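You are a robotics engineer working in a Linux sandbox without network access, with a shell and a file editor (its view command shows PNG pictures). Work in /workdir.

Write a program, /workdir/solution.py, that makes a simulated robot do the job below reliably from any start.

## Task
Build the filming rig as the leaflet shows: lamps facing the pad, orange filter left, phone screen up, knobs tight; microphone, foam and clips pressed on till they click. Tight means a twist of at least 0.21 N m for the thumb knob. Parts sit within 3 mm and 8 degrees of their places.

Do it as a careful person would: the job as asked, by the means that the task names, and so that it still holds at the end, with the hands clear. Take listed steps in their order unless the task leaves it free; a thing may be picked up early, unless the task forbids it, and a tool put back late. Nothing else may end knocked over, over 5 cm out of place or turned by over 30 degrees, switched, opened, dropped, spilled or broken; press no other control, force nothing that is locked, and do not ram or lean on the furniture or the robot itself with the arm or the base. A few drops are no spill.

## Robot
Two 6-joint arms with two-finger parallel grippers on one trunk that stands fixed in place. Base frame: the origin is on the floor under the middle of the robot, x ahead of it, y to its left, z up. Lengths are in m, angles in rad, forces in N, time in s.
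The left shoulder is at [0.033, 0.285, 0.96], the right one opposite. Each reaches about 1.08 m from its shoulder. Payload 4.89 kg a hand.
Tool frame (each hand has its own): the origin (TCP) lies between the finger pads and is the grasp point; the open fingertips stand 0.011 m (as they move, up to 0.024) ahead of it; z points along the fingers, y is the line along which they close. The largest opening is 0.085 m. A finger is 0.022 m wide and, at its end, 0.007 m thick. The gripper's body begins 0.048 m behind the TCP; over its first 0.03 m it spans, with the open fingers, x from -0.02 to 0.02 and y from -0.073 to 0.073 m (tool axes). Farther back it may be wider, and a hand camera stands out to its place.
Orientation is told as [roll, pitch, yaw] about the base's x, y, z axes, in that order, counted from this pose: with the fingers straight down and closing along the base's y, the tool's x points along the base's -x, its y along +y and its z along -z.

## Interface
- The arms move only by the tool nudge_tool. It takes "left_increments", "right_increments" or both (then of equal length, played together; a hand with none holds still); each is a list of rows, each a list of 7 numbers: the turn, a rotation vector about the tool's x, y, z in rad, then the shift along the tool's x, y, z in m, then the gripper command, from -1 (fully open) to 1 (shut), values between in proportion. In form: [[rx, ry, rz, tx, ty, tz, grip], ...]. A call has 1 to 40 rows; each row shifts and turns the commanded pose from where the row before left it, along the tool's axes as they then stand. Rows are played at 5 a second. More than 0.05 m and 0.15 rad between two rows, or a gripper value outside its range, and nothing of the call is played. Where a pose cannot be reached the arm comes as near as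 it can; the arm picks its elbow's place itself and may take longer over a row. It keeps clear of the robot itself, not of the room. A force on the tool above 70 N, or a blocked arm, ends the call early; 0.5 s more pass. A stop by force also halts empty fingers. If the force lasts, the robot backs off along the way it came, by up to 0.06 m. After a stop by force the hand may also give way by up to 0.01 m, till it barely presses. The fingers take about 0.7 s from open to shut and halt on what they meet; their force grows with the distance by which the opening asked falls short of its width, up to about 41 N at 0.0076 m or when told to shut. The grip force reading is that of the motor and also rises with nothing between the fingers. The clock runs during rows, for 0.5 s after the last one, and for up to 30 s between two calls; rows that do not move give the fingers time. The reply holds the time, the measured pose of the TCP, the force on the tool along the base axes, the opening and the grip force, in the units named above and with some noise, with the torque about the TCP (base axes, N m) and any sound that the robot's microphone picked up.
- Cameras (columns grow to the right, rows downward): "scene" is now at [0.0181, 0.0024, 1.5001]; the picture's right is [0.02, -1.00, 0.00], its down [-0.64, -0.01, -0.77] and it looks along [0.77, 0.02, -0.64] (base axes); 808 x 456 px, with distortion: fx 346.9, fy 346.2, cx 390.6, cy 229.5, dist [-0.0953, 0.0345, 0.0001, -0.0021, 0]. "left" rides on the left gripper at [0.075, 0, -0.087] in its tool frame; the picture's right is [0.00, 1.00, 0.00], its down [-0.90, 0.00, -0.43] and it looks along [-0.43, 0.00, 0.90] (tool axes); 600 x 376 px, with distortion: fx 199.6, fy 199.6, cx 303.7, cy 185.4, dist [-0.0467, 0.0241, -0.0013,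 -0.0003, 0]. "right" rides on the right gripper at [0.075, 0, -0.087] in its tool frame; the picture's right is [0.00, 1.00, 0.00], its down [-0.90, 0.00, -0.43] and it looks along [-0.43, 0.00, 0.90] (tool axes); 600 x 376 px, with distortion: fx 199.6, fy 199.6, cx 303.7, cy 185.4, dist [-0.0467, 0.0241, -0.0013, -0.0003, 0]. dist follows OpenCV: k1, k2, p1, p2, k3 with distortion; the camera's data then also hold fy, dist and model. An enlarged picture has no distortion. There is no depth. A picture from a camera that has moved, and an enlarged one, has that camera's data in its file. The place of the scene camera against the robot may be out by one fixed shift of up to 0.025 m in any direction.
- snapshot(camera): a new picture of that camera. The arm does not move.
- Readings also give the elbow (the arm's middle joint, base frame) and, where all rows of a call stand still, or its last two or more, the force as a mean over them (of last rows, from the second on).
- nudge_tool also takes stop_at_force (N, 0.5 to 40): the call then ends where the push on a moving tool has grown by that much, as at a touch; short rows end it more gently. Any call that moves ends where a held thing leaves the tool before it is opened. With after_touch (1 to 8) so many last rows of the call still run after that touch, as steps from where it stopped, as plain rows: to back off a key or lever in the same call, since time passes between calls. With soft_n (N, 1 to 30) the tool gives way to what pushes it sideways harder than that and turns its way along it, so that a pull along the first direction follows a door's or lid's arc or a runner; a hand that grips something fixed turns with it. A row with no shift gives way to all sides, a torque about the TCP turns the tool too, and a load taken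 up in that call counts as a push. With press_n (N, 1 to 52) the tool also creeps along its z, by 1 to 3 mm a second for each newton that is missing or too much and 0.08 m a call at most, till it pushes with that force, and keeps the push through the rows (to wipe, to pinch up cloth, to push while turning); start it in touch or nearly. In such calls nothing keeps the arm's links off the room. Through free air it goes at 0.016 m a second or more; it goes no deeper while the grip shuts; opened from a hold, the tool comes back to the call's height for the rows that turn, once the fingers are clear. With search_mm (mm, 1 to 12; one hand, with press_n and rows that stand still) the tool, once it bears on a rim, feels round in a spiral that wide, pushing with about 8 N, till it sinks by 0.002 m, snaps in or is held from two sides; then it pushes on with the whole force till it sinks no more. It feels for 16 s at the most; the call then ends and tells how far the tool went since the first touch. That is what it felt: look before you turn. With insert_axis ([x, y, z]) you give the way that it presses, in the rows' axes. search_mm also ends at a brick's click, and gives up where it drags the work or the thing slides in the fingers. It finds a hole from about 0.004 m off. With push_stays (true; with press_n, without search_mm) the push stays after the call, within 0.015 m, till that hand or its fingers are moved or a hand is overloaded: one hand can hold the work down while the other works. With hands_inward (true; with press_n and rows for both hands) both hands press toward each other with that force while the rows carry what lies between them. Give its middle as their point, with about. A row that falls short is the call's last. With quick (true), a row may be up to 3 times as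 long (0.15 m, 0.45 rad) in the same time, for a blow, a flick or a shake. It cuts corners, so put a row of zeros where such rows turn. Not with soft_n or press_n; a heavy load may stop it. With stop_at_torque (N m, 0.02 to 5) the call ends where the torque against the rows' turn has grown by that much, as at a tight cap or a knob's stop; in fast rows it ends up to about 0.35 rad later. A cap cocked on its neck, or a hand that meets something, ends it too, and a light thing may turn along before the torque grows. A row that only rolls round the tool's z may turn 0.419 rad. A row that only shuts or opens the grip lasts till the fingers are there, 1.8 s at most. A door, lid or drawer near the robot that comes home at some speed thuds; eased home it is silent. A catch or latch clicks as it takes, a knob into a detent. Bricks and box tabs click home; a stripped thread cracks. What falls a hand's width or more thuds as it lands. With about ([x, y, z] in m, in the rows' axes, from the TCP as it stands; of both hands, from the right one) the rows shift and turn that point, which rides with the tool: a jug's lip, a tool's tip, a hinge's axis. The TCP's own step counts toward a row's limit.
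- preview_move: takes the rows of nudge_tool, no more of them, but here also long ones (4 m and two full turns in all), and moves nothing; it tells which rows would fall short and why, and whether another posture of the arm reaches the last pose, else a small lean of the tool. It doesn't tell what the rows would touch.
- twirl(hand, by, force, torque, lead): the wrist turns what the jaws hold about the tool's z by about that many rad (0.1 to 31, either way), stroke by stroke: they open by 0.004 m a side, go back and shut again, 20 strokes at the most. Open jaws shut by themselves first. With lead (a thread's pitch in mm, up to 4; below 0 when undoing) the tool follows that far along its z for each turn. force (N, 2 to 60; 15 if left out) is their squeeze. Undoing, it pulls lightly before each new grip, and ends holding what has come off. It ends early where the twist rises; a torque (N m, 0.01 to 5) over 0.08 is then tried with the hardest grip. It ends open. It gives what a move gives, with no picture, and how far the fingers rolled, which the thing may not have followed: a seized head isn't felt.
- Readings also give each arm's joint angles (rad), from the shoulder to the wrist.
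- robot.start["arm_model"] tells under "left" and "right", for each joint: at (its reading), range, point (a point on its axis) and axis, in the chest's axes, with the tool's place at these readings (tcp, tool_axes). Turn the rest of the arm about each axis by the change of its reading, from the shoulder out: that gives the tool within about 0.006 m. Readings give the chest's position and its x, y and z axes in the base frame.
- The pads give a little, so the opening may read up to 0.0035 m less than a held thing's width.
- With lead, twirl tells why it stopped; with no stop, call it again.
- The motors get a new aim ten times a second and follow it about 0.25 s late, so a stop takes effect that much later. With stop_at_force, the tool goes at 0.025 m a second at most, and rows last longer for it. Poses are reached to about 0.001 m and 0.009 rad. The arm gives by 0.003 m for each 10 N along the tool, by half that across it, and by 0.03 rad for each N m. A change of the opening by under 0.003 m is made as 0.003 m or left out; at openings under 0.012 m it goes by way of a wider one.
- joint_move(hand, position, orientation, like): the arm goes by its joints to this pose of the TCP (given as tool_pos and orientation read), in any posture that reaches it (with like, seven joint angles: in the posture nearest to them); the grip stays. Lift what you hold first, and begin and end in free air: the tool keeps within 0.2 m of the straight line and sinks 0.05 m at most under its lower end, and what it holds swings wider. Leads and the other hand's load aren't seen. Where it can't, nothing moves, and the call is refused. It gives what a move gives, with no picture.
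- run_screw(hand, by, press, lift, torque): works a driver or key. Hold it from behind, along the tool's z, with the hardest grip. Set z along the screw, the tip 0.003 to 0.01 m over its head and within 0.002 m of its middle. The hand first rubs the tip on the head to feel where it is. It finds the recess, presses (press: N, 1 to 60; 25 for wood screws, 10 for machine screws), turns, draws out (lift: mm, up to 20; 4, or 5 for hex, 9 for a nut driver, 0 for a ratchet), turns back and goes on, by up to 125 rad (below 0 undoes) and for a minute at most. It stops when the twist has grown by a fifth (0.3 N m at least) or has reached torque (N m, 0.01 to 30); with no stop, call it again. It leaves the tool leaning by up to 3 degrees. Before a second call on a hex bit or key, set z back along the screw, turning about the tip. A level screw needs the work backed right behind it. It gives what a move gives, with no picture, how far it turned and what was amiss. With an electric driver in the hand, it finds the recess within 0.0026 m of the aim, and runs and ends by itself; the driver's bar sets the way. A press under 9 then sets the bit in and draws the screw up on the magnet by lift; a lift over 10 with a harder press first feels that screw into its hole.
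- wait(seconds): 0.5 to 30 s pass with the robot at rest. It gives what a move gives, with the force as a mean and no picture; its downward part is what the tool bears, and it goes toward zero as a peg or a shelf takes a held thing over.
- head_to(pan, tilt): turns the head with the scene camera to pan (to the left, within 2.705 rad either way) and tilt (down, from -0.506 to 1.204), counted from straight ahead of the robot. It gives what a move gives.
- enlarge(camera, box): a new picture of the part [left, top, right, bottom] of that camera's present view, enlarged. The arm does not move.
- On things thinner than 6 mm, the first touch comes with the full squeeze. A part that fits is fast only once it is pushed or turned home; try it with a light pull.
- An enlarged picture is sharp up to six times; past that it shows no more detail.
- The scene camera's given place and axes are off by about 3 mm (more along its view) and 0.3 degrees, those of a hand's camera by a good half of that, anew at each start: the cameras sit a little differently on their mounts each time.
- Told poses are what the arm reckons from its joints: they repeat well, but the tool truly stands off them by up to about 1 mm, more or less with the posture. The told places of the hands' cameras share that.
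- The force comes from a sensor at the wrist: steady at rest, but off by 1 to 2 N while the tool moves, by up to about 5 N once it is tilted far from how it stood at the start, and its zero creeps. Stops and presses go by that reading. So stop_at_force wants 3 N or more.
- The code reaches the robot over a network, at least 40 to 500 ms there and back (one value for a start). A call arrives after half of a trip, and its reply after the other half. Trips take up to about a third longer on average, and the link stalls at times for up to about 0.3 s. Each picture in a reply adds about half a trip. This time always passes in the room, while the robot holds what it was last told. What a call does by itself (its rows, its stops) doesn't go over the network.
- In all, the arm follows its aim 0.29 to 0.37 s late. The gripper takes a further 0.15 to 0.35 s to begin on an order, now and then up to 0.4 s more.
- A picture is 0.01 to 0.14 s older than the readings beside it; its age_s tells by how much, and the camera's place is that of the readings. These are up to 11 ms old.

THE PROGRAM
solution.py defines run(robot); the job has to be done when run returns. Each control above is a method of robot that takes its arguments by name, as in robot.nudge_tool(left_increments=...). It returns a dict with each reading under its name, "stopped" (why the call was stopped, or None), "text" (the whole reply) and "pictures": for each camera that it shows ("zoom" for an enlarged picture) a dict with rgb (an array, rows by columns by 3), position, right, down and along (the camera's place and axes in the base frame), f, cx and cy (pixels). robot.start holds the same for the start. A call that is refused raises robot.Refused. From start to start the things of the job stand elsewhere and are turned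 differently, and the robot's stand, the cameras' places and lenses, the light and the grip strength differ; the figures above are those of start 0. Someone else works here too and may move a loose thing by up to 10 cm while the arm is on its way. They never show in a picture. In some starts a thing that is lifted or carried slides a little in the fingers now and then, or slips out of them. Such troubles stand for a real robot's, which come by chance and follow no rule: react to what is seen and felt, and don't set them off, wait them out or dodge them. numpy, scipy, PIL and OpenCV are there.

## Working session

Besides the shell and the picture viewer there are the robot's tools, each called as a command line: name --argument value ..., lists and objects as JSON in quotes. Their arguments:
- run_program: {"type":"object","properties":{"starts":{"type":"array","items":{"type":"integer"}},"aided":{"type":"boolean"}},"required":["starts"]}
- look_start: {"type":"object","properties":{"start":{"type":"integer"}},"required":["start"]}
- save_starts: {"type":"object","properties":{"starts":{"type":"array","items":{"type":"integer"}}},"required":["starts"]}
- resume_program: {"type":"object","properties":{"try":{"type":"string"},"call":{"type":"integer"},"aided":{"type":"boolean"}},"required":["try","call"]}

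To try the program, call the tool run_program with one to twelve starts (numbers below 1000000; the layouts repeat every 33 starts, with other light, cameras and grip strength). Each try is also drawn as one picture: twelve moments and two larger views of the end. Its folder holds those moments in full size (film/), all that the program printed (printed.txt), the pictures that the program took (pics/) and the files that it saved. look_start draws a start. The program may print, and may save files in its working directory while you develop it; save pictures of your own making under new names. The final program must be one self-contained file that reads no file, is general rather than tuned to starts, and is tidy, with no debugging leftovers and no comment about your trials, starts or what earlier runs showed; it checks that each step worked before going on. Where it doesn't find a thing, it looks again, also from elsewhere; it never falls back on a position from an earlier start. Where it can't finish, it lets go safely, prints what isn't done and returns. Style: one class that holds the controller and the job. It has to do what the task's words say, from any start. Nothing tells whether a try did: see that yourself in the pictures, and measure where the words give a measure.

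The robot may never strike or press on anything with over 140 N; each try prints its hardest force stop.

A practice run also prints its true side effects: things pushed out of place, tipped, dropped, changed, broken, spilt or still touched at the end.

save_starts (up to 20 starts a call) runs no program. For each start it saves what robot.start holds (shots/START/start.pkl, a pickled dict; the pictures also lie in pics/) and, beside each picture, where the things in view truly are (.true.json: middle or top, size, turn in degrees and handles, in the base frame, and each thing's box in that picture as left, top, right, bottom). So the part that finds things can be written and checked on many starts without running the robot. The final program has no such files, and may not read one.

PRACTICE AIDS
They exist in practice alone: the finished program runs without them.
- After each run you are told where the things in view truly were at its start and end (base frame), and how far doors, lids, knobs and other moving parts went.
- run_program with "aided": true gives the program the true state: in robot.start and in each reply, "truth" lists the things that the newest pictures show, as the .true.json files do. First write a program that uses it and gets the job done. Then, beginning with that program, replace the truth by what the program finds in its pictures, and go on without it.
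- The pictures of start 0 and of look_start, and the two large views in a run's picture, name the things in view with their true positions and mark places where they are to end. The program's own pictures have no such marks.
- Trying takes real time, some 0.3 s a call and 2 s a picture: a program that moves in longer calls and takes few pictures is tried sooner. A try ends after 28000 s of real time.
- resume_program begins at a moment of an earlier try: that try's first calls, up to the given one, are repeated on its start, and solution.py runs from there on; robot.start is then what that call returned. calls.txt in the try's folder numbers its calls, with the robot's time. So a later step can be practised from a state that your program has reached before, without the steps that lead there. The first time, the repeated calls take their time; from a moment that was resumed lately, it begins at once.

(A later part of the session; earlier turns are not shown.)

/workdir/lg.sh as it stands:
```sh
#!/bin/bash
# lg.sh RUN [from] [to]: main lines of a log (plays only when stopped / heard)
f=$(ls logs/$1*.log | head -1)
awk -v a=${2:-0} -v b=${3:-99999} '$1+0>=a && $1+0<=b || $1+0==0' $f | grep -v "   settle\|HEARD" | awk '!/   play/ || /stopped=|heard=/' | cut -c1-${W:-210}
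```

```bash
cd /workdir; python sm.py 026 170 40
```

```text
== 026_start1 results 35 | 798 2118  1189 cpu 151 | The rig is built.
   42 [pad 2.01 left ] PLAN pad 2.01 left True tilt [0.16 0. ] w 58.20
   58 [pad 2.01 left ] IN short 2.8 off [-0.2 0.7 2.8]
   66 [microphone] PLAN microphone 0.23 right True tilt [14.81 14.97] w 17.80
   93 [foam] PLAN foam 0.43 right True tilt [15.3 15.31] w 30.00
   125 [right lamp] PLAN right lamp 0.08 right True tilt [0.17 0.08] w 39.70
   134 [right lamp] hold [0.98 0.98] d [-2.2 -0. -0.2] r [-0.2 0.3 0. ] open 40.0 1 
   161 [left lamp] PLAN left lamp 0.08 left True tilt [0.37 0.02] w 39.70
   191 [right battery] PLAN right battery 0.62 right True tilt [0.22 0.12] w 10.80
   222 [left battery 5] PLAN left battery 5.50 left False tilt [10.5 0. ] w 26.70
   235 [left battery 5] PUT off [-0.2 -0.5 0.1] r [0.2 0. 0.2] F [-0.3 0.8 0.9]
   241 [left battery 3] PLAN left battery 3.38 left True tilt [59.36 30.67] w 26.70
   261 [left battery 3] IN short 23.5 off [ 0.6 -0.2 23.5]
   276 [blue filter] PLAN blue filter 0.82 right True tilt [0.45 0.1 ] w 34.90
   302 [orange filter] PLAN orange filter 0.82 left True tilt [0.27 0.64] w 34.90
   310 [orange filter] hold [0.97 0.76 0.96 0.76 0.97 0.81 0.96] d [ 0.3 0.7 -0.3] r [-2.3 0.3 -0.1] open 35.2 1 SLID
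   327 [right upright] PLAN right upright 0.17 right True tilt [15.07 14.98] w 19.70
   349 [right upright] IN short 27.2 off [-0.9 0.9 27.2]
   358 [left upright] PLAN left upright 0.17 left True tilt [15.12 14.78] w 19.70
   383 [bridge] PLAN bridge 1.74 left True tilt [24.46 30. ] w 62.80
   416 [right knob] PLAN right knob 0.46 right True tilt [14.49 14.69] w 31.80
   548 [left knob] PLAN left knob 0.44 left True tilt [15. 14.96] w 31.80
   677 [phone 2.19 rig] PLAN phone 2.19 right True tilt [29.98 29.54] w 56.00
   696 [phone 2.19 rig] IN short 5.6 off [ 0.2 -0.7 5.6]
   697 [phone 2.19 rig] IN searched short 3.2 off [-1.1 -2.1 3.2]
   705 [left clip] PLAN left clip 1.00 left True tilt [15.18 15.41] w 71.00
   717 [left clip] host bridge 2 support 0.93 d [ 2.94 -1.65 0.14] r [-0.01 -0.01 0.05] lean [-0.23 0.42]
   719 [left clip] hold [0.86 0.69 0.68 0.53 0.67 0.82 0.86] d [-1. 0.1 2.5] r [-0. 8. -0.1] open 70.7 4 SLID
   721 [left clip] hold [0.99 0.72 0.64 0.61 0.92 0.82 0.99] d [ 0.9 -0. -2.4] r [ 0.1 -7.2 0.3] open 70.7 2 SLID
   723 [left clip] PUT off [ 0.2 0.5 -1.3] r [ 0. 0.1 -0.2] F [-1.9 2.1 3.1]
   725 [left clip] TROUBLE it has to be gripped anew
   730 [right clip] PLAN right clip 1.17 right True tilt [29.52 29.58] w 71.00
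   760 [left clip] PLAN left clip 0.97 left True tilt [14.75 15.37] w 71.00
   788 [left clip] RESULT microphone 2 0.00 [ 0.68 0.3 -0.09] 0.1 deg
== 026_start2 results 49 | 750 1973  1145 cpu 227 | The rig is built.
   42 [pad] PLAN pad 0.91 left True tilt [0.32 0. ] w 58.20
   61 [pad] IN short 5.0 off [0.1 0.1 5. ]
   62 [pad] IN searched short 2.2 off [0.5 2. 2.2]
   70 [microphone] PLAN microphone 0.00 right True tilt [0.82 0.03] w 17.80
   89 [microphone] IN short 13.6 off [ 0.4 1.4 13.6]
   100 [foam] PLAN foam 1.45 right True tilt [30.49 59.71] w 30.00
   133 [left lamp] PLAN left lamp 0.08 left True tilt [0.46 0.06] w 39.70
   164 [right lamp] PLAN right lamp 0.08 left True tilt [0.4 0.1] w 39.70
   198 [left battery] PLAN left battery 0.62 left True tilt [0.1 0.69] w 10.80
   222 [right battery] PLAN right battery 0.62 right True tilt [0.59 0.22] w 10.80
   253 [orange filter] PLAN orange filter 0.82 left True tilt [0.48 0.57] w 34.90
   272 [orange filter] IN short 36.3 off [ 0.3 0. 36.3]
   276 [orange filter] RESULT orange filter 1 0.95 [-1.96 0.12 0.07] 2.1 deg
   287 [blue filter] PLAN blue filter 0.82 right True tilt [0.13 0.1 ] w 34.90
   314 [left upright] PLAN left upright 0.05 left True tilt [0.21 0.14] w 19.70
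   342 [right upright] PLAN right upright 0.17 right True tilt [14.91 14.64] w 19.70
   374 [bridge] PLAN bridge 1.14 left True tilt [0.3 0.03] w 10.40
   405 [right knob] PLAN right knob 0.18 right True tilt [0.73 0.17] w 31.80
   505 [right knob] inspect knob support 0.50 of [0.51 0.5 0.49 0.55 0.51 0.5 0.5 ] [0. 0. 0. 0. 0. 0. 0.] d [-9.9 -2.1 -2.5] r [-0. -0. -8.8] at [819. 285. 755.] up [ 0. -0. 1.] low 745.4
   505 [right knob] TROUBLE it is not where it was
   541 [right knob] base 0.64 d [0.4 0.9 0.1] r [-0. 0. 0.3] at [763. 70. 760.] up [0.01 0. 1. ] low 739.3
   541 [right knob] RESULT pad 2 0.83 [-1.87 -0.31 -0.34] 0.0 deg
   541 [right knob] RESULT left lamp 2 0.75 [-1.42 -1.61 0.88] 0.5 deg
   541 [right knob] RESULT orange filter 2 0.89 [-1.76 0.24 0.21] 2.1 deg
   541 [right knob] RESULT right knob 2 0.60 [-0.65 2.52 0. ] 0.7 deg
   541 [right knob] stock knob at [750. 306. 757.] up [-0. 0. 1.] low 748.0 
   545 [left knob] PLAN left knob 0.26 left True tilt [0.33 0.58] w 31.80
   643 [phone] PLAN phone 1.25 right True tilt [0.21 0.58] w 56.00
   659 [phone] hold [0.93 0.88 0.88 0.89 0.88 0.89 0.86] d [-1.6 0.1 0.4] r [-0. 0.5 -0. ] open 56.0 2 
   663 [phone] IN short 2.3 off [-0. -0.2 2.3]
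   670 [right clip] PLAN right clip 0.42 left True tilt [7.04 0.5 ] w 71.00
   705 [left clip] PLAN left clip 0.91 left True tilt [16.1 14.62] w 71.00
   735 [left clip] RESULT microphone 2 0.00 [ 0.28 0.14 -0.86] 0.3 deg
   741 [left clip] RESULT foam 2 0.63 [-0.93 -1.01 -0.71] 0.4 deg
   741 [left clip] RESULT right lamp 2 0.68 [-1.01 -1.21 1.74] 0.5 deg
   741 [left clip] RESULT right battery 2 0.80 [ 0.06 1.98 -2.77] 0.8 deg
   741 [left clip] RESULT orange filter 2 0.77 [-1.8 0.94 1.28] 2.5 deg
   741 [left clip] RESULT left upright 2 0.82 [-2.05 -1.85 0.43] 0.4 deg
   741 [left clip] RESULT right upright 2 0.00 [ 0.09 -1.21 -0.52] 0.8 deg
   748 [left clip] RESULT right upright 3 0.98 [ 0.3 -2.01 -0.52] 0.5 deg
   ... 4 more
== 026_start4 results 85 | 922 2734  1715 cpu 570 | Not done, as no grip serves: microphone, foam, left lamp, left clip.
   42 [pad] PLAN pad 0.85 left True tilt [1. 0.] w 58.20
   67 [microphone] PLAN microphone 0.23 right True tilt [14.75 14.98] w 17.80
   70 [microphone] pick microphone right gap 37.8 support 0.97 d [-0.5 2.8 0.1] r [-0.1 -0.1 -0. ]
   80 [microphone] host base 2 support 0.86 d [-2.79 0.33 1.25] r [0.07 0.05 0.17] lean [ 0.05 -0.04]
   87 [microphone] IN short 12.5 off [-1.5 -0.9 12.5]
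   98 [foam] PLAN foam 1.44 left True tilt [38.91 44.7 ] w 30.00
   102 [foam] pick foam left gap 37.0 support 0.92 d [ 0.2 3.4 -0.1] r [-0.1 -0. 0.1]
   132 [right lamp] PLAN right lamp 0.08 left True tilt [0.24 0.07] w 39.70
   146 [right lamp] host base 2 support 0.80 d [ 2.52 1.59 -0.79] r [ 0.05 -0.1 -0.05] lean [-0.05 -0.09]
   162 [left lamp 2.25] PLAN left lamp 2.25 left True tilt [30.16 60.05] w 32.30
   195 [left battery] PLAN left battery 0.62 left True tilt [0.08 0.29] w 10.80
   219 [right battery] PLAN right battery 0.62 left True tilt [0.71 0.15] w 10.80
   250 [orange filter] PLAN orange filter 0.82 left True tilt [0.1 0.21] w 34.90
   277 [blue filter] PLAN blue filter 0.82 right True tilt [1.04 0.15] w 34.90
   287 [blue filter] hold [0.98 0.84 0.98 0.96 0.98 0.94 0.98] d [ 2.3 0.2 -1.9] r [-0.9 -1.7 -0.1] open 34.7 1 SLID
   301 [blue filter] IN short 35.1 off [ 0.6 -0.3 35.1]
   305 [blue filter] RESULT blue filter 1 0.98 [-0.03 -1.41 1.8 ] 0.7 deg
   316 [left upright] PLAN left upright 0.05 left True tilt [0.47 0.06] w 19.70
   319 [left upright] pick upright left gap 39.7 support 0.93 d [ 0.2 -2.8 0.1] r [ 0.3 0.1 -0. ]
   348 [right upright] PLAN right upright 0.17 right True tilt [14.93 14.85] w 19.70
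   377 [bridge] PLAN bridge 0.66 left True tilt [2.14 0.12] w 62.80
   407 [bridge] IN short 10.8 off [-0.3 -0.1 10.8]
   415 [bridge] inspect knob support 0.68 of [0.66 0.68 0.65 0.68 0.64 0.67 0.67] [0.47 0.49 0.46 0.49 0.45 0.47 0.47] d [-0.6 -0.7 -0. ] r [-0.4 -0.2 -1.9] at [766. 349. 757.] up [ 0. -
   415 [left knob] PLAN left knob 0.22 left True tilt [0.46 0.09] w 31.80
   520 [right knob] PLAN right knob 0.42 right True tilt [14.57 14.85] w 31.80
   642 [phone 2.10 rig] PLAN phone 2.10 right True tilt [29.78 29.73] w 56.00
   661 [phone 2.10 rig] IN short 2.5 off [0. 0.1 2.5]
   668 [right clip] PLAN right clip 0.41 left True tilt [0.27 0.46] w 71.00
   672 [right clip] pick clip left gap 85.0 support 0.73 d [ 0.1 2.6 -0.1] r [-0. 0. -0.2]
   698 [left clip] PLAN left clip 0.66 left True tilt [0.31 0.43] w 71.00
   699 [left clip] TROUBLE no free way for the arm
   735 [left clip] base 0.64 d [-0. 0.9 0. ] r [-0. 0. 0.1] at [805. 112. 761.] up [0. 0. 1.] low 741.3
   735 [left clip] RESULT microphone 2 0.00 [ 0.9 1.93 -1.98] 0.2 deg
   741 [left clip] RESULT microphone 3 0.00 [ 0.9 1.93 -1.98] 0.2 deg
   741 [left clip] RESULT foam 2 0.00 [-0.34 -0.15 -0.68] 0.6 deg
   747 [left clip] RESULT foam 3 0.44 [ 0.19 -0.06 -0.3 ] 0.7 deg
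   747 [left clip] RESULT left lamp 2 0.68 [-2.12 -1.01 0.14] 0.9 deg
   747 [left clip] RESULT left upright 2 0.97 [-1.78 -0.83 -0.84] 0.2 deg
   747 [left clip] RESULT right upright 2 0.36 [-2.81 1.28 -1.1 ] 0.3 deg
   753 [left clip] RESULT bridge 2 0.68 [ 0.06 -1.19 1.72] 0.8 deg
   ... 33 more
== 026_start5 results 37 | 889 2170  1217 cpu 130 | The rig is built.
   42 [pad] PLAN pad 0.80 left True tilt [0.24 0. ] w 58.20
   69 [pad] IN short 2.3 off [-0.2 0.6 2.3]
   77 [microphone] PLAN microphone 0.05 right True tilt [1.45 0.14] w 17.80
   109 [foam] PLAN foam 0.42 right True tilt [14.62 14.63] w 30.00
   143 [right lamp] PLAN right lamp 0.08 left True tilt [0.24 0.22] w 39.70
   172 [left lamp] PLAN left lamp 0.12 left True tilt [14.86 15.07] w 39.70
   203 [right battery] PLAN right battery 0.83 right True tilt [0.19 0.59] w 10.80
   219 [right battery] IN short 23.8 off [ 0.2 -0.1 23.8]
   234 [left battery] PLAN left battery 1.14 left True tilt [15.15 15.4 ] w 26.70
   243 [left battery] hold [1. 0.69 0.83 0.99 1. 0.97 0.93] d [-2.2 0.3 5.5] r [-0.5 0.7 0. ] open 27.2 1 SLID
   259 [orange filter] PLAN orange filter 1.22 left True tilt [14.45 15.25] w 34.90
   290 [blue filter] PLAN blue filter 1.31 right True tilt [14.02 15.38] w 34.90
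   300 [blue filter] hold [1. 1.] d [2. 0.3 0.8] r [-0.4 1.4 -0. ] open 34.8 1 
   311 [blue filter] IN short 36.8 off [ 0.1 0.1 36.8]
   315 [blue filter] RESULT blue filter 1 0.88 [ 2.75 2.52 -0.6 ] 2.2 deg
   333 [right upright] PLAN right upright 0.17 left True tilt [14.71 14.81] w 19.70
   350 [right upright] IN short 29.7 off [ 0.5 -1. 29.7]
   359 [left upright] PLAN left upright 0.67 right True tilt [30.04 30.06] w 19.70
   387 [bridge] PLAN bridge 1.12 left True tilt [8.89 0.12] w 62.80
   422 [right knob] PLAN right knob 0.17 left True tilt [0.25 0.11] w 31.80
   513 [left knob] PLAN left knob 0.80 right True tilt [29.58 29.89] w 31.80
   787 [phone] PLAN phone 1.55 right True tilt [14.83 15.27] w 56.00
   802 [phone] hold [0.99 0.99] d [-1.7 0.1 0.4] r [-0. 0.2 -0. ] open 56.0 2 
   809 [phone] IN short 3.9 off [ 1. -0.1 3.9]
   817 [left clip] PLAN left clip 0.43 left True tilt [0.57 0.51] w 71.00
   820 [left clip] pick clip left gap 85.0 support 1.00 d [ 2.6 -0.3 0.2] r [ 0.1 -0.1 -0.2]
   844 [right clip] PLAN right clip 0.87 left True tilt [15.08 15.31] w 71.00
   874 [right clip] RESULT microphone 2 0.00 [-0.34 -0.15 -0.53] 0.2 deg
   881 [right clip] RESULT foam 2 0.39 [-0.28 0.1 -0.12] 0.1 deg
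   887 [right clip] RESULT left battery 2 0.90 [-0.74 0.27 -3.98] 1.2 deg
   887 [right clip] RESULT orange filter 2 0.68 [-0.99 0.11 -2.38] 0.6 deg
   887 [right clip] RESULT left upright 2 0.93 [-0.26 2.87 0.15] 0.6 deg
   887 [right clip] RESULT left knob 2 0.94 [-0.22 0.25 -1.84] 0.3 deg
== 026_start12 results 35 | 1077 2266  1321 cpu 158 | The rig is built.
   52 [] hold [0.99 0.87 0.86 0.99 0.75 0.73 0.87] d [-2.3 0.2 2.9] r [-0.1 -0.4 -0. ] open 56.1 1 SLID
   57 [] PUT off [ 0.4 0.1 -0.1] r [ 0. -0.1 -0. ] F [ 1. -2.3 4.3]
   77 [pad] PLAN pad 1.08 left True tilt [0.2 0.01] w 58.20
   104 [microphone] PLAN microphone 0.23 right True tilt [14.77 14.99] w 17.80
   134 [foam] PLAN foam 0.38 right True tilt [15.18 15.61] w 30.00
   141 [foam] play right 1 F [ 0.5 -1. 0.5] open 26.0 stopped=stopped in row 1 (right hand): the held thing left the tool; the commanded pose is now the measured one
   168 [left lamp] PLAN left lamp 0.08 left True tilt [0.5 0.03] w 39.70
   202 [right lamp] PLAN right lamp 0.12 right True tilt [15.09 15.17] w 39.70
   217 [right lamp] hold [0.96 0.81 0.95 0.95 0.96 0.96 0.94] d [ 0.3 -0.1 1.7] r [ 0.3 -2.9 -0.1] open 40.0 4 SLID
   236 [left battery] PLAN left battery 1.00 right True tilt [15.05 14.83] w 10.80
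   267 [right battery] PLAN right battery 1.48 left True tilt [29.89 30.01] w 26.70
   291 [orange filter] PLAN orange filter 0.82 left True tilt [0.92 0.47] w 34.90
   320 [blue filter] PLAN blue filter 1.21 right True tilt [14.25 15.1 ] w 34.90
   345 [left upright] PLAN left upright 0.17 right True tilt [15.04 14.84] w 19.70
   373 [right upright] PLAN right upright 0.38 left True tilt [14.88 14.92] w 19.70
   401 [bridge] PLAN bridge 0.65 left True tilt [3.01 0.09] w 62.80
   431 [left knob] PLAN left knob 0.14 right True tilt [0.3 0.09] w 31.80
   537 [right knob] PLAN right knob 0.57 left True tilt [12.98 15.04] w 31.80
    0.28] open 31.3
    0.29 0.28] open 31.6
   965 [phone inf righ] PLAN phone inf right False tilt [59.26 51.25] w 56.00
   978 [phone inf righ] PUT off [1.3 0.7 0.9] r [ 0.1 0.4 -0. ] F [ 1.3 -3.9 1.3]
   985 [phone 2.59 rig] PLAN phone 2.59 right True tilt [14.87 15.19] w 56.00
   1008 [left clip] PLAN left clip 0.51 left True tilt [5.34 0.16] w 71.00
   1038 [right clip] PLAN right clip 0.77 left True tilt [14.8 15.08] w 71.00
   1047 [right clip] hold [0.86 0.77 0.76 0.72 0.86 0.77 0.6 ] d [-0.6 0. 2. ] r [ 0.2 3.9 -0. ] open 70.7 1 SLID
   1068 [right clip] RESULT pad 2 0.94 [-0.39 0.58 1.72] 0.1 deg
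   1068 [right clip] RESULT microphone 2 0.00 [-0.26 -0.27 -0.14] 0.4 deg
   1075 [right clip] RESULT right lamp 2 0.85 [-1.82 0.89 0.85] 0.5 deg
   1075 [right clip] RESULT phone 2 0.88 [-0.85 0.23 2.2 ] 0.8 deg
```

```bash
cd /workdir; grep -n "stroke\|knob \|TROUBLE\|PLAN\|RESULT" logs/026_start12.log | awk '$2>=425 && $2<=970' | cut -c1-190 | head -150
```

```text
548: 426   978 RESULT bridge 1 0.86 [ 0.34  0.26 -0.84] 0.3 deg
549: 426   978 ==== checkpoint knob real 555 cpu 114
553: 431   996 inspect knob support 0.89 of [0.89 0.86] [0.73 0.7 ] d [ 0.8 -2.3  1.3] r [-0.2  0.2  0. ] at [ 830. -196.  759.] up [-0. -0.  1.] low 749.3
554: 431   996 PLAN left knob 0.14 right True tilt [0.3  0.09] w 31.80
557: 434  1003 pick knob right gap 51.8 support 0.98 d [ 1.2  0.9 -0.1] r [-0.1  0.   0. ]
597: 461  1050 RESULT left knob 1 1.00 [-0.33  0.09  0.57] 0.4 deg
598: 461  1050 ==== checkpoint knob real 587 cpu 118
599: 461  1050 stroke left 31 0.00
603: 465  1065 knob turned 0.0 support 1.00 d [ 1.   0.9 -0.4] r [-0.  0.  0.] [710.62  32.09 915.88]
608: 468  1078   stroke done 30.0 False [0.] open 31.3
615: 473  1098   stroke done 30.0 False [0.] open 31.6
618: 476  1106 knob turned 7.9 support 1.00 d [ 0.6  0.1 -0.2] r [ 0.  0. -0.] [711.23  32.22 914.15]
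629: 482  1124   stroke done 30.0 False [0.] open 31.6
636: 487  1143   stroke done 30.0 False [0.] open 31.6
639: 490  1151 knob turned 15.7 support 0.99 d [ 0.2  0.1 -0.2] r [ 0.  0. -0.] [711.46  32.33 912.44]
648: 495  1167   stroke done 30.0 False [0.] open 31.6
655: 500  1187   stroke done 30.0 False [0.] open 31.6
658: 503  1195 knob turned 23.6 support 0.96 d [-0.2  0.  -0.3] r [ 0.  0. -0.] [711.25  32.38 910.67]
663: 506  1208   stroke done 30.0 False [0.] open 31.6
670: 511  1227   stroke done 30.0 False [0.] open 31.6
673: 514  1235 knob turned 31.4 support 0.98 d [ 0.   0.  -0.1] r [ 0.  0. -0.] [711.29  32.41 909.05]
678: 517  1247   stroke done 30.0 False [0.] open 31.6
694: 531  1277   stroke done 22.7 True [0.   0.1  0.11 0.15 0.22 0.3  0.32 0.29 0.32 0.34] open 30.7
697: 533  1280 ==== checkpoint knob real 709 cpu 120
700: 537  1289 inspect knob support 0.75 of [0.72 0.72 0.73 0.75 0.68] [0.56 0.57 0.55 0.58 0.51] d [-0.7 -0.   0.5] r [-0.3 -2.1 23.2] at [828. 182. 758.] up [ 0.02 -0.03  1.  ] low 748.4
701: 537  1289 PLAN right knob 0.57 left True tilt [12.98 15.04] w 31.80
704: 540  1300 pick knob left gap 51.8 support 0.96 d [ 0.1  0.9 -0.1] r [-0.   0.1 -0. ]
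733: 561  1339 RESULT right knob 1 0.98 [ 0.07 -0.08  0.  ] 0.4 deg
734: 561  1339 ==== checkpoint knob real 744 cpu 124
735: 561  1339 stroke left 17 30.00
738: 564  1344 knob turned 0.0 support 0.92 d [0.1 0.6 0.6] r [-0.  0.  0.] [930.4   44.3  915.63]
767: 591  1389   stroke done 16.1 True [0.   0.13 0.14 0.14 0.15 0.15 0.18 0.2  0.23 0.24 0.21 0.24 0.25 0.25 0.23 0.28 0.25 0.28 0.28 0.28 0.29 0.29 0.28 0.27 0.28] open 31.3
778: 600  1406   stroke done 3.1 False [ 0.    0.   -0.05 -0.02  0.    0.01] open 31.3
808: 628  1450   stroke done 16.3 True [0.   0.09 0.15 0.13 0.15 0.09 0.18 0.22 0.18 0.22 0.19 0.2  0.22 0.21 0.26 0.26 0.27 0.26 0.34 0.28 0.27 0.26 0.28 0.28] open 31.6
819: 637  1467   stroke done 3.1 False [ 0.   -0.    0.03  0.04  0.04  0.05] open 31.3
847: 663  1507   stroke done 16.1 True [0.   0.11 0.12 0.13 0.15 0.17 0.2  0.19 0.22 0.23 0.21 0.21 0.26 0.25 0.28 0.26 0.25 0.27 0.3  0.28 0.3  0.26] open 31.9
850: 666  1512 knob turned 7.1 support 0.91 d [-0.   0.3 -1.5] r [-0.  0.  0.] [930.36  44.64 913.98]
859: 673  1524   stroke done 3.1 False [0.   0.05 0.02 0.01 0.04 0.06] open 31.9
891: 702  1569   stroke done 16.4 True [0.   0.09 0.05 0.12 0.06 0.11 0.11 0.14 0.17 0.18 0.18 0.2  0.18 0.18 0.2  0.22 0.24 0.23 0.25 0.23 0.24 0.28 0.23 0.25] open 31.6
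906: 713  1589   stroke done 3.1 False [ 0.   -0.01  0.02  0.02  0.02  0.05] open 31.9
937: 742  1634   stroke done 16.1 True [0.   0.08 0.1  0.11 0.12 0.14 0.15 0.13 0.18 0.18 0.19 0.2  0.22 0.19 0.25 0.24 0.24 0.27 0.3  0.28 0.25 0.29 0.25 0.26 0.26] open 31.3
976: 779  1691   stroke done 16.1 True [0.   0.1  0.06 0.06 0.07 0.09 0.16 0.13 0.1  0.16 0.13 0.14 0.15 0.19 0.23 0.18 0.23 0.23 0.25 0.27 0.21 0.28 0.25 0.25 0.31 0.24 0.25 0.27 0.26 0.27 
980: 782  1696 knob turned 14.3 support 0.91 d [ 0.6 -0.3 -1.2] r [-0.  0.  0.] [930.91  44.33 912.62]
989: 789  1708   stroke done 3.1 False [0.   0.03 0.05 0.05 0.01 0.  ] open 31.3
1019: 817  1750   stroke done 16.4 True [0.   0.12 0.08 0.13 0.15 0.15 0.16 0.19 0.15 0.19 0.2  0.22 0.27 0.21 0.25 0.23 0.27 0.28 0.27 0.29 0.31 0.25 0.26 0.25] open 31.3
1057: 851  1805   stroke done 16.2 True [0.   0.06 0.05 0.06 0.04 0.09 0.09 0.07 0.09 0.1  0.12 0.12 0.11 0.17 0.15 0.2  0.19 0.18 0.2  0.25 0.22 0.24 0.22 0.25 0.2  0.27 0.26 0.24 0.27] ope
1070: 861  1824   stroke done 3.1 False [ 0.   -0.03  0.   -0.    0.01  0.01] open 31.3
1100: 889  1867   stroke done 16.1 True [0.   0.16 0.15 0.14 0.18 0.19 0.19 0.24 0.25 0.24 0.27 0.23 0.22 0.24 0.28 0.28 0.3  0.31 0.26 0.25 0.28 0.29 0.27 0.27] open 31.6
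1103: 892  1872 knob turned 21.5 support 0.91 d [ 0.2  0.5 -1.6] r [-0.  0.  0.] [931.06  44.81 910.87]
1141: 928  1927   stroke done 16.1 True [0.   0.02 0.05 0.07 0.05 0.1  0.08 0.1  0.11 0.15 0.13 0.15 0.18 0.17 0.15 0.16 0.21 0.25 0.21 0.26 0.2  0.21 0.24 0.28 0.28 0.27 0.27 0.29 0.28 0.27
1174: 958  1976   stroke done 12.7 True [0.   0.12 0.09 0.1  0.14 0.12 0.1  0.13 0.15 0.18 0.12 0.16 0.22 0.2  0.23 0.23 0.25 0.27 0.25 0.25 0.29 0.27 0.29 0.29 0.29 0.32 0.32] open 31.6
1182: 965  1994 PLAN phone inf right False tilt [59.26 51.25] w 56.00
```

```bash
cd /workdir; W=200 ./lg.sh 026_start12 561 602; echo; grep -n "stroke\|knob \|TROUBLE\|PLAN\|RESULT" logs/026_start5.log | awk '$2>=510 && $2<=790' | cut -c1-190 | head -50
```

```text
 561  1339 RESULT right knob 1 0.98 [ 0.07 -0.08  0.  ] 0.4 deg
 561  1339 ==== checkpoint knob real 744 cpu 124
 561  1339 stroke left 17 30.00
 564  1344 knob turned 0.0 support 0.92 d [0.1 0.6 0.6] r [-0.  0.  0.] [930.4   44.3  915.63]
 567  1353    play left 18 {'stop_at_torque': 0.12} miss [-7.6 -7.9  0.3] [-0.3 -0.2 81.6] F [ 0.6  0.1 -1.1] open 31.3 stopped=stopped in row 6 (left hand): the torque grew by the amount asked; the c
 591  1389   stroke done 16.1 True [0.   0.13 0.14 0.14 0.15 0.15 0.18 0.2  0.23 0.24 0.21 0.24 0.25 0.25 0.23 0.28 0.25 0.28 0.28 0.28 0.29 0.29 0.28 0.27 0.28] open 31.3
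 600  1406   stroke done 3.1 False [ 0.    0.   -0.05 -0.02  0.    0.01] open 31.3

670: 513  1315 inspect knob support 0.97 of [0.97 0.97] [0.92 0.93] d [1.9 0.6 1.5] r [-0.4  0.  13.4] at [803. -87. 759.] up [-0.   -0.01  1.  ] low 749.4
671: 513  1315 PLAN left knob 0.80 right True tilt [29.58 29.89] w 31.80
674: 516  1323 pick knob right gap 51.8 support 0.96 d [-2.   0.8 -0. ] r [-0. -0.  0.]
697: 534  1358 RESULT left knob 1 0.93 [-0.07  0.43  0.  ] 0.1 deg
698: 534  1358 ==== checkpoint knob real 733 cpu 106
699: 534  1358 stroke left 15 30.00
703: 538  1374 knob turned 0.0 support 0.94 d [-0.6  1.2  0.5] r [ 0. -0.  0.] [935.63  27.17 916.52]
708: 541  1386   stroke done 14.0 False [0.] open 31.2
727: 558  1420   stroke done 14.3 True [0.   0.1  0.06 0.08 0.06 0.09 0.07 0.1  0.09 0.06 0.06 0.07 0.02] open 31.9
758: 586  1468   stroke done 14.1 True [0.   0.05 0.07 0.13 0.1  0.16 0.16 0.16 0.12 0.17 0.18 0.17 0.19 0.16 0.14 0.14 0.17 0.16 0.14 0.21 0.14 0.13 0.1  0.07] open 31.5
769: 595  1485   stroke done 3.1 False [0.   0.04 0.04 0.06 0.04 0.08] open 31.5
787: 610  1512   stroke done 14.5 True [0.   0.09 0.1  0.12 0.09 0.11 0.07 0.09 0.04 0.05] open 31.9
790: 613  1517 knob turned 7.8 support 0.95 d [ 0.2 -0.2 -0.9] r [ 0. -0. -0.] [935.85  26.94 915.18]
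799: 620  1530   stroke done 3.1 False [0.   0.04 0.06 0.05 0.06 0.08] open 30.8
806: 625  1544   stroke done 14.0 False [0.] open 31.5
820: 636  1568   stroke done 14.1 False [ 0.    0.03  0.01  0.01  0.03 -0.01] open 31.5
827: 641  1581   stroke done 14.0 True [0.] open 31.5
838: 650  1599   stroke done 3.1 False [0.   0.04 0.07 0.03 0.03 0.06] open 31.2
841: 653  1601 knob turned 14.2 support 0.94 d [ 0.2 -0.  -0.4] r [ 0. -0.  0.] [936.01  26.91 913.9 ]
848: 657  1614   stroke done 14.0 False [0.] open 31.5
869: 675  1647   stroke done 14.3 True [0.   0.08 0.09 0.09 0.12 0.1  0.09 0.09 0.04 0.05 0.06 0.05 0.05] open 31.5
880: 684  1664   stroke done 3.1 False [0.   0.01 0.05 0.01 0.04 0.06] open 31.5
892: 694  1683   stroke done 12.1 False [0.   0.04 0.08 0.07 0.05 0.05] open 31.9
899: 699  1700   stroke done 14.0 False [0.] open 31.9
902: 702  1706 knob turned 21.7 support 0.96 d [ 0.4 -0.4 -0.4] r [ 0. -0.  0.] [936.41  26.47 912.43]
912: 710  1721   stroke done 11.1 False [0.   0.08 0.06 0.06 0.06 0.06] open 31.2
919: 715  1737   stroke done 14.0 False [0.] open 31.5
931: 725  1761   stroke done 13.1 False [0.   0.03 0.09 0.04 0.04 0.01] open 31.5
943: 735  1783   stroke done 13.1 False [ 0.   -0.   -0.03 -0.   -0.02 -0.04] open 31.5
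946: 738  1788 knob turned 28.4 support 0.99 d [ 0.2  0.4 -0. ] r [ 0.  0. -0.] [936.63  26.85 911.13]
951: 741  1800   stroke done 14.0 False [0.] open 31.9
958: 746  1815   stroke done 14.0 False [0.] open 31.2
970: 756  1836   stroke done 10.1 False [0.   0.07 0.07 0.05 0.04 0.06] open 31.9
977: 761  1850   stroke done 14.0 False [0.] open 31.2
980: 764  1855 knob turned 35.2 support 0.98 d [ 0.1 -0.1 -0.3] r [ 0. -0. -0.] [936.71  26.72 909.52]
985: 767  1866   stroke done 14.0 False [0.] open 31.9
1000: 780  1891   stroke done 11.1 True [0.   0.12 0.15 0.2  0.19 0.27 0.24 0.32 0.34] open 30.8
1008: 787  1911 PLAN phone 1.55 right True tilt [14.83 15.27] w 56.00
```

```bash
cd /workdir; awk '$1>=564 && $1<=602' logs/026_start12.log | cut -c1-130; grep -n "" runs/026_start12/calls.txt | sed -n 565,572p | cut -c1-400
```

```text
 564  1344 knob turned 0.0 support 0.92 d [0.1 0.6 0.6] r [-0.  0.  0.] [930.4   44.3  915.63]
 565  1348    play left 15 {} miss [ 0.6 -0.1  0.1] [-0.  -0.1 -0.1] F [-0.3  1.6 -0.6] open 43.1 
 565  1348    settle [ 0.51 -0.13  0.19]
 566  1350    play left 1 {} miss [ 0.4 -0.1  0.2] [-0.  -0.1 -0.1] F [-0.1  1.6 -0.8] open 31.3 
 567  1353    play left 18 {'stop_at_torque': 0.12} miss [-7.6 -7.9  0.3] [-0.3 -0.2 81.6] F [ 0.6  0.1 -1.1] open 31.3 stopped=st
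 568  1354    play left 4 {} miss [-0.1 -0.6 -0. ] [ 0.1 -0.   0. ] F [ 0.5  0.5 -1.2] open 31.3 
 569  1356    play left 4 {} miss [ 0.1 -1.  -0.2] [ 0.1 -0.   0.1] F [ 0.8  0.6 -1.1] open 31.3 
 570  1357    play left 4 {} miss [ 0.  -0.5 -0.3] [0.  0.  0.5] F [ 0.2 -0.2 -1. ] open 31.3 
 571  1358    play left 4 {} miss [-0.1 -0.9 -0.5] [ 0.1 -0.   0.2] F [ 0.8  0.3 -1.1] open 31.3 
 572  1360    play left 4 {} miss [-0.1 -0.5 -0.4] [-0.  -0.   0.4] F [ 0.  -0.2 -1.3] open 31.3 
 573  1361    play left 4 {} miss [-0.3 -0.9 -0.5] [ 0.1 -0.   0.2] F [ 0.1  0.4 -1.4] open 31.3 
 574  1364    play left 4 {} miss [ 0.5 -0.5 -0.5] [-0.   0.2  0.4] F [-0.9 -0.6 -1.6] open 31.3 
 575  1365    play left 4 {} miss [ 0.5 -0.8 -0.2] [0.  0.3 0.2] F [-0.4 -0.6 -1.2] open 31.3 
 576  1367    play left 4 {} miss [ 0.4 -0.2 -0. ] [-0.   0.2  0.3] F [-0.1 -1.4 -1.3] open 31.3 
 577  1368    play left 4 {} miss [ 0.3 -0.6  0.4] [0.1 0.1 0.3] F [-1.3 -0.3 -1.6] open 31.3 
 578  1370    play left 4 {} miss [ 0.1 -0.2  0.4] [-0.1  0.1  0.4] F [ 0.4 -1.2 -1. ] open 31.3 
 579  1371    play left 4 {} miss [-0.2 -0.7 -0.6] [0.1 0.1 0.2] F [-0.1 -0.9 -1.3] open 31.3 
 580  1372    play left 4 {} miss [-0.1 -0.6 -0.1] [0.1 0.1 0.1] F [-0.4 -0.8 -1.1] open 31.3 
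 581  1374    play left 4 {} miss [-0.1 -0.1  0.1] [-0.   0.1  0.3] F [ 0.2 -1.3 -1. ] open 31.3 
 582  1376    play left 4 {} miss [-0.1 -0.6  0.4] [0.1 0.1 0.4] F [-0.3 -0.8 -1.1] open 31.3 
 583  1377    play left 4 {} miss [-0.2 -0.8  0.3] [0.1 0.  0.2] F [-0.5 -0.5 -1. ] open 31.3 
 584  1378    play left 4 {} miss [-0.6 -0.4  0.9] [0.  0.  0.4] F [-0.8 -1.6 -1. ] open 31.3 
 585  1380    play left 4 {} miss [-0.5 -0.6  0.4] [0.  0.  0.5] F [-0.3 -1.  -0.9] open 31.3 
 586  1381    play left 4 {} miss [-0.1 -0.1  0.4] [0.  0.1 0.1] F [-1.4 -1.5 -1.2] open 31.3 
 587  1383    play left 4 {} miss [-0.1 -0.5  0.1] [0.1 0.1 0.3] F [-0.4 -1.1 -0.6] open 31.3 
 588  1384    play left 4 {} miss [-0.2 -0.8  0.2] [0.1 0.1 0.1] F [-0.7 -1.3 -1.2] open 31.3 
 589  1386    play left 4 {} miss [-0.3 -0.2  0.4] [0.  0.1 0.3] F [-1.2 -1.8 -0.5] open 31.3 
 590  1387    play left 4 {} miss [-0.2 -0.5  0.1] [0.1 0.1 0.3] F [-0.9 -1.2 -0.5] open 31.3 
 591  1389    play left 4 {} miss [-0.4 -0.9  0.5] [0.2 0.1 0.5] F [-1.8 -1.2 -0.9] open 31.3 
 591  1389   stroke done 16.1 True [0.   0.13 0.14 0.14 0.15 0.15 0.18 0.2  0.23 0.24 0.21 0.24 0.25 0.25 0.23 0.28 0.25 0.28 0.28
 592  1391    play left 1 {} miss [-0.1  0.   0.2] [0.2 0.1 0.5] F [-0.3 -1.2 -0.7] open 44.3 
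 593  1395    play left 16 {} miss [ 0.  -0.6  0.3] [0.3 0.  0.2] F [ 0.7  1.3 -1.2] open 44.3 
 594  1397    play left 10 {} miss [-0.  -0.2 -0.4] [ 0.1 -0.   0.3] F [ 0.7  1.5 -1. ] open 44.3 
 594  1397    settle [-0.14 -0.37 -0.2 ]
 595  1399    play left 1 {} miss [-0.  -0.2 -0.3] [ 0.1 -0.   0.2] F [ 0.1  1.8 -0.9] open 31.3 
 596  1400    play left 4 {} miss [ 0.  -0.6 -0.3] [0.2 0.  0.3] F [ 0.   1.6 -1.4] open 31.3 
 597  1402    play left 4 {} miss [ 0.2 -0.5 -0.4] [ 0.2 -0.   0. ] F [-0.3  1.8 -0.9] open 31.3 
 598  1404    play left 4 {} miss [ 0.2 -0.4 -0.3] [ 0.2 -0.   0.3] F [ 0.3  1.1 -1. ] open 31.3 
 599  1405    play left 4 {} miss [ 0.2 -0.7 -0.3] [ 0.2 -0.1  0.3] F [-0.2  1.4 -1.3] open 31.3 
 600  1406    play left 4 {} miss [-0.2 -0.3 -0.4] [ 0.1 -0.1  0.2] F [ 0.   0.9 -1. ] open 31.3 
 600  1406   stroke done 3.1 False [ 0.    0.   -0.05 -0.02  0.    0.01] open 31.3
 601  1408    play left 1 {} miss [-0.2 -0.4 -0.3] [ 0.1 -0.1  0.2] F [ 0.1  0.9 -1. ] open 44.0 
 602  1409    play left 3 {} miss [-0.4 -0.6 -0.4] [0.3 0.  0.2] F [ 0.4  1.6 -0.9] open 44.0 
565:565 1348.2 s nudge_tool
566:566 1350.2 s nudge_tool
567:567 1352.6 s nudge_tool
568:568 1354.0 s nudge_tool
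569:569 1355.5 s nudge_tool
570:570 1357.0 s nudge_tool
571:571 1358.4 s nudge_tool
572:572 1359.9 s nudge_tool
```

```bash
cd /workdir; awk '$1>=690' logs/026_start4.log | grep -v "play\|settle" | cut -c1-190 | head -120; ls runs/026_start4/ck
```

```text
 690  1869    HEARD ['heard: snap']
 690  1869 PUSHED 24 [-0.4  0.2  2.4]
 694  1874 RESULT right clip 1 1.00 [ 1.02 -0.02  0.3 ] 0.5 deg
 694  1874 ==== checkpoint clip real 1033 cpu 145
 698  1884 inspect clip support 0.91 of [0.91 0.9 ] [0.84 0.83] d [-0.9 -1.5 -2.6] r [-0.3  0.1 -0.3] at [857. 301. 754.] up [-0.    0.01  1.  ] low 745.1
 698  1884 PLAN left clip 0.66 left True tilt [0.31 0.43] w 71.00
 699  1887 TROUBLE no free way for the arm
 699  1887 ==== checkpoint clip real 1039 cpu 148
 731  1959 rig [0.66 0.63] d [-0.5 -0.6 -1. ] r [0.  0.1 0. ]
 735  1998 base 0.64 d [-0.   0.9  0. ] r [-0.   0.   0.1] at [805. 112. 761.] up [0. 0. 1.] low 741.3
 735  1998 RESULT pad 2 0.79 [-0.16 -0.2   1.42] 0.3 deg
 735  1998 RESULT microphone 2 0.00 [ 0.9   1.93 -1.98] 0.2 deg
 741  2017 RESULT microphone 3 0.00 [ 0.9   1.93 -1.98] 0.2 deg
 741  2017 RESULT foam 2 0.00 [-0.34 -0.15 -0.68] 0.6 deg
 747  2036 RESULT foam 3 0.44 [ 0.19 -0.06 -0.3 ] 0.7 deg
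 747  2036 RESULT left lamp 2 0.68 [-2.12 -1.01  0.14] 0.9 deg
 747  2036 RESULT right lamp 2 0.68 [1.18 0.76 0.51] 0.7 deg
 747  2036 RESULT left battery 2 0.72 [-0.27  0.63 -1.1 ] 0.4 deg
 747  2036 RESULT right battery 2 0.88 [ 0.16 -0.67 -0.2 ] 0.4 deg
 747  2036 RESULT orange filter 2 0.90 [-0.92 -0.04  0.95] 0.4 deg
 747  2036 RESULT blue filter 2 0.91 [ 0.32 -1.38  0.94] 0.8 deg
 747  2036 RESULT left upright 2 0.97 [-1.78 -0.83 -0.84] 0.2 deg
 747  2036 RESULT right upright 2 0.36 [-2.81  1.28 -1.1 ] 0.3 deg
 753  2047 RESULT right upright 3 0.97 [ 0.38  0.32 -1.15] 0.4 deg
 753  2047 RESULT bridge 2 0.68 [ 0.06 -1.19  1.72] 0.8 deg
 753  2047 RESULT left knob 2 0.36 [0.54 3.39 0.  ] 0.6 deg
 759  2059 RESULT left knob 3 0.78 [0.49 0.07 0.  ] 0.5 deg
 759  2059 RESULT right knob 2 0.66 [ 2.06 -0.43  0.  ] 0.3 deg
 759  2059 RESULT phone 2 0.80 [ 0.53 -0.28  3.  ] 1.0 deg
 759  2059 RESULT right clip 2 0.68 [0.39 0.01 0.19] 0.4 deg
 759  2059   recheck clip 1.00 1.00 d [1.3 1.8 0.1] r [-0.  -0.1  0.1]
 759  2059   recheck foam 1.00 0.99 d [-2.8 -1.   0. ] r [0.  0.2 0. ]
 763  2075 inspect foam support 0.87 of [0.66 0.49 0.46 0.52 0.87 0.72] [0.   0.25 0.22 0.25 0.6  0.34] d [-27.3  23.8 -56.1] r [-122.6  -14.6  122. ] at [842.  84. 780.] up [-1. -0. -0.] lo
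 763  2075 TROUBLE no grip serves
 763  2075 ==== checkpoint foam real 1189 cpu 229
 767  2107 inspect foam support 0.40 of [0.37 0.03 0.4  0.4  0.   0.  ] [0. 0. 0. 0. 0. 0.] d [-7.4 11.4  2.4] r [ -2.8   1.8 -25.2] at [835.  95. 782.] up [-1.    0.05  0.02] low 766.8
 767  2107 TROUBLE it is not where it was
 767  2107 ==== checkpoint foam real 1209 cpu 241
 799  2192 rig [0.6 0.6] d [ 3.6 -1.2 -0.9] r [-0.1  0.1 -0.4]
 803  2231 base 0.74 d [ 0.5 -0.9 -0.1] r [-0.   0.  -0.2] at [802. 112. 761.] up [-0.  0.  1.] low 740.7
 803  2231 RESULT pad 2 0.93 [-0.6  -0.18 -0.85] 0.6 deg
 803  2231 RESULT microphone 2 0.52 [ 0.81  1.89 -1.98] 0.3 deg
 803  2231 RESULT left lamp 2 0.82 [-1.66 -0.43 -0.9 ] 1.4 deg
 803  2231 RESULT right lamp 2 0.78 [ 0.43  0.25 -0.28] 1.1 deg
 803  2231 RESULT left battery 2 0.99 [-0.22  0.73 -1.61] 0.4 deg
 803  2231 RESULT right battery 2 0.72 [-0.01 -0.09 -0.84] 0.6 deg
 803  2231 RESULT orange filter 2 0.95 [-0.41 -0.09  0.18] 0.7 deg
 803  2231 RESULT blue filter 2 0.79 [ 0.16 -0.39 -0.06] 1.3 deg
 803  2231 RESULT left upright 2 0.88 [-0.34 -0.23 -0.85] 0.3 deg
 803  2231 RESULT right upright 2 1.00 [ 0.32  0.35 -1.15] 0.5 deg
 803  2231 RESULT bridge 2 0.88 [-0.33 -0.64 -0.36] 0.8 deg
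 803  2231 RESULT left knob 2 0.88 [0.68 0.09 0.  ] 0.5 deg
 803  2231 RESULT right knob 2 0.95 [-0.03 -0.27 -0.55] 0.5 deg
 803  2231 RESULT phone 2 0.95 [ 0.35 -0.49  0.04] 0.6 deg
 803  2231 RESULT right clip 2 0.89 [ 0.61 -0.21 -0.79] 0.4 deg
 803  2231   recheck clip 0.88 0.86 d [1.2 1.4 0. ] r [-0.2 -0.   0.6]
 803  2231   recheck foam 1.00 0.49 d [-1.4 -0.7 -0. ] r [ 0.   0.1 -0. ]
 803  2231   shares [0.2  0.54 0.58 0.49] [0.2  0.54 0.58 0.49]
 803  2231 stock foam at [833.  35. 928.] up [ 0.28 -0.95  0.13] low 910.5 
 807  2265 inspect foam support 0.65 of [0.48 0.49 0.57 0.55 0.65 0.56] [0.2  0.32 0.37 0.35 0.44 0.36] d [ -0.7  -5.6 -25.2] r [ 130.9 -121.3   15. ] at [833.  30. 902.] up [-0.17  0.98 -0.
 807  2265 TROUBLE no grip serves
 807  2265 ==== checkpoint foam real 1354 cpu 341
 811  2299 inspect foam support 0.70 of [0.68 0.67 0.61 0.66 0.7  0.53] [0.41 0.46 0.41 0.39 0.47 0.32] d [-0.6 -1.3  2.3] r [ -5.4 -10.1   1.3] at [832.  29. 905.] up [0.   1.   0.09] low 8
 811  2299 TROUBLE no grip serves
 811  2299 ==== checkpoint foam real 1384 cpu 364
 815  2328 inspect foam support 0.61 of [0.48 0.48 0.56 0.46 0.6  0.61] [0.29 0.34 0.37 0.31 0.38 0.42] d [ 2.9  4.5 20.3] r [ 69.5 -68.1  79.2] at [835.  33. 925.] up [0.99 0.04 0.12] low 9
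 815  2328 TROUBLE no grip serves
 815  2328 ==== checkpoint foam real 1411 cpu 385
 847  2420 rig [0.77 0.72] d [ 3.2  0.7 -0.4] r [-0.1  0.1  0.3]
 851  2458 base 0.85 d [-0.1  1.5 -0. ] r [ 0.  -0.  -0.1] at [805. 114. 761.] up [-0.  0.  1.] low 741.3
 851  2458 RESULT pad 2 0.96 [0.01 0.05 0.12] 0.2 deg
 851  2458 RESULT microphone 2 0.42 [ 0.74  1.91 -2.02] 0.3 deg
 858  2477 RESULT microphone 3 0.00 [ 0.82  1.89 -1.98] 0.3 deg
 858  2477 RESULT left lamp 2 0.76 [ 0.16 -0.34 -0.13] 1.3 deg
 858  2477 RESULT right lamp 2 0.78 [ 2.49  0.37 -0.09] 0.8 deg
 858  2477 RESULT left battery 2 0.90 [ 0.13  0.55 -1.57] 0.3 deg
 858  2477 RESULT right battery 2 0.89 [ 0.12  0.04 -0.66] 0.5 deg
 858  2477 RESULT orange filter 2 0.95 [-0.22  0.03  0.19] 0.9 deg
 858  2477 RESULT blue filter 2 0.84 [ 0.   -0.29 -0.57] 1.2 deg
 858  2477 RESULT left upright 2 0.95 [-0.41 -0.09 -0.85] 0.3 deg
 858  2477 RESULT right upright 2 0.99 [ 1.13  1.67 -1.16] 0.5 deg
 858  2477 RESULT bridge 2 0.90 [ 0.88 -0.7   0.35] 0.5 deg
 858  2477 RESULT left knob 2 0.88 [1.   0.45 0.  ] 0.4 deg
 858  2477 RESULT right knob 2 0.94 [ 0.61 -0.29  0.  ] 0.5 deg
 858  2477 RESULT phone 2 0.88 [ 0.01 -0.55 -1.4 ] 0.5 deg
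 858  2477 RESULT right clip 2 0.90 [ 0.21  0.14 -1.21] 0.2 deg
 858  2477   recheck clip 0.96 0.82 d [1.2 1.8 0. ] r [-0.1 -0.   0.2]
 858  2477   recheck foam 0.39 0.10 d [-1.5 -1.7 -0.1] r [-0.  -0.1  0.4]
 858  2477   recheck foam 1.00 0.72 d [-2.2 -1.3 -0. ] r [ 0.1  0.1 -0. ]
 858  2477   shares [0.31 0.35 0.39 0.58 0.72] [ 0.31 -0.65  0.39  0.58  0.72]
 858  2477 stock foam at [869.  60. 837.] up [0. 0. 1.] low 819.6 d [ 33.7  27.1 -88.2] r [-33.3 -78.5 -39.1]
 862  2520 inspect foam support 1.00 of [1.] [0.46] d [-0.2 -2.3  1.5] r [-0.3 -0.3 -0. ] at [869.  58. 838.] up [-0.01  0.    1.  ] low 821.1
 863  2520 RESULT foam 1 0.00 [-0.17 -2.29  1.46] 0.5 deg
 869  2534 RESULT foam 3 1.00 [ 0.44 -2.34  1.53] 0.6 deg
 869  2534 TROUBLE it does not sit in its place
 869  2534 ==== checkpoint foam real 1542 cpu 460
 873  2540 inspect foam support 0.96 of [0.96] [0.] d [ 0.4 -0.   0.2] r [-0.1 -0.1 -0. ] at [869.  58. 838.] up [-0.01  0.    1.  ] low 821.3
 873  2540 TROUBLE it is not where it was
 873  2540 ==== checkpoint foam real 1545 cpu 461
 905  2617 rig [0.65 0.64] d [-1.8 -0.8 -1.7] r [-0.1  0.1  0.6]
 909  2653 base 0.79 d [ 0.2  0.8 -0.1] r [ 0.  -0.  -0.5] at [802. 113. 761.] up [-0.  0.  1.] low 741.0
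 909  2653 RESULT pad 2 0.96 [1.24 0.76 0.51] 0.3 deg
 909  2653 RESULT microphone 2 0.00 [ 0.05  1.83 -1.98] 0.3 deg
 916  2674 RESULT microphone 3 0.45 [ 0.73  0.37 -2.4 ] 0.4 deg
 916  2674 RESULT left lamp 2 0.84 [0.43 0.2  0.42] 1.4 deg
 916  2674 RESULT right lamp 2 0.87 [ 2.28  0.89 -0.02] 0.8 deg
 916  2674 RESULT left battery 2 0.89 [-0.56  0.59 -0.87] 0.5 deg
 916  2674 RESULT right battery 2 1.00 [-0.15  0.53 -1.31] 0.8 deg
 916  2674 RESULT orange filter 2 0.88 [-0.44  0.15  0.5 ] 0.9 deg
 916  2674 RESULT blue filter 2 0.78 [ 0.08  0.32 -1.27] 1.7 deg
 916  2674 RESULT left upright 2 0.71 [ 0.05  0.13 -0.85] 0.5 deg
 916  2674 RESULT right upright 2 0.85 [ 1.68  1.91 -1.18] 0.6 deg
 916  2674 RESULT bridge 2 0.81 [ 0.06 -1.01  0.11] 0.3 deg
 916  2674 RESULT left knob 2 0.93 [ 1.1   0.32 -0.13] 0.3 deg
 916  2674 RESULT right knob 2 0.90 [-0.32 -0.58 -0.1 ] 0.6 deg
 916  2674 RESULT phone 2 0.92 [ 0.28 -0.32 -0.39] 0.7 deg
 916  2674 RESULT right clip 2 0.94 [ 0.34  0.26 -1.38] 0.3 deg
 916  2674   recheck microphone 0.44 0.16 d [ 0.2 -0.1  0. ] r [-0.  -0.1  0. ]
 916  2674   recheck clip 0.90 0.89 d [-1.2  3.   0.1] r [-0.1 -0.2  0.2]
 916  2674   recheck microphone 0.44 0.14 d [ 0.2 -0.1 -0. ] r [0. 0. 0.]
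0.pkl
127.pkl
158.pkl
191.pkl
214.pkl
246.pkl
272.pkl
305.pkl
311.pkl
343.pkl
372.pkl
411.pkl
441.pkl
515.pkl
546.pkl
62.pkl
637.pkl
664.pkl
694.pkl
699.pkl
763.pkl
767.pkl
807.pkl
811.pkl
815.pkl
869.pkl
873.pkl
922.pkl
94.pkl
```

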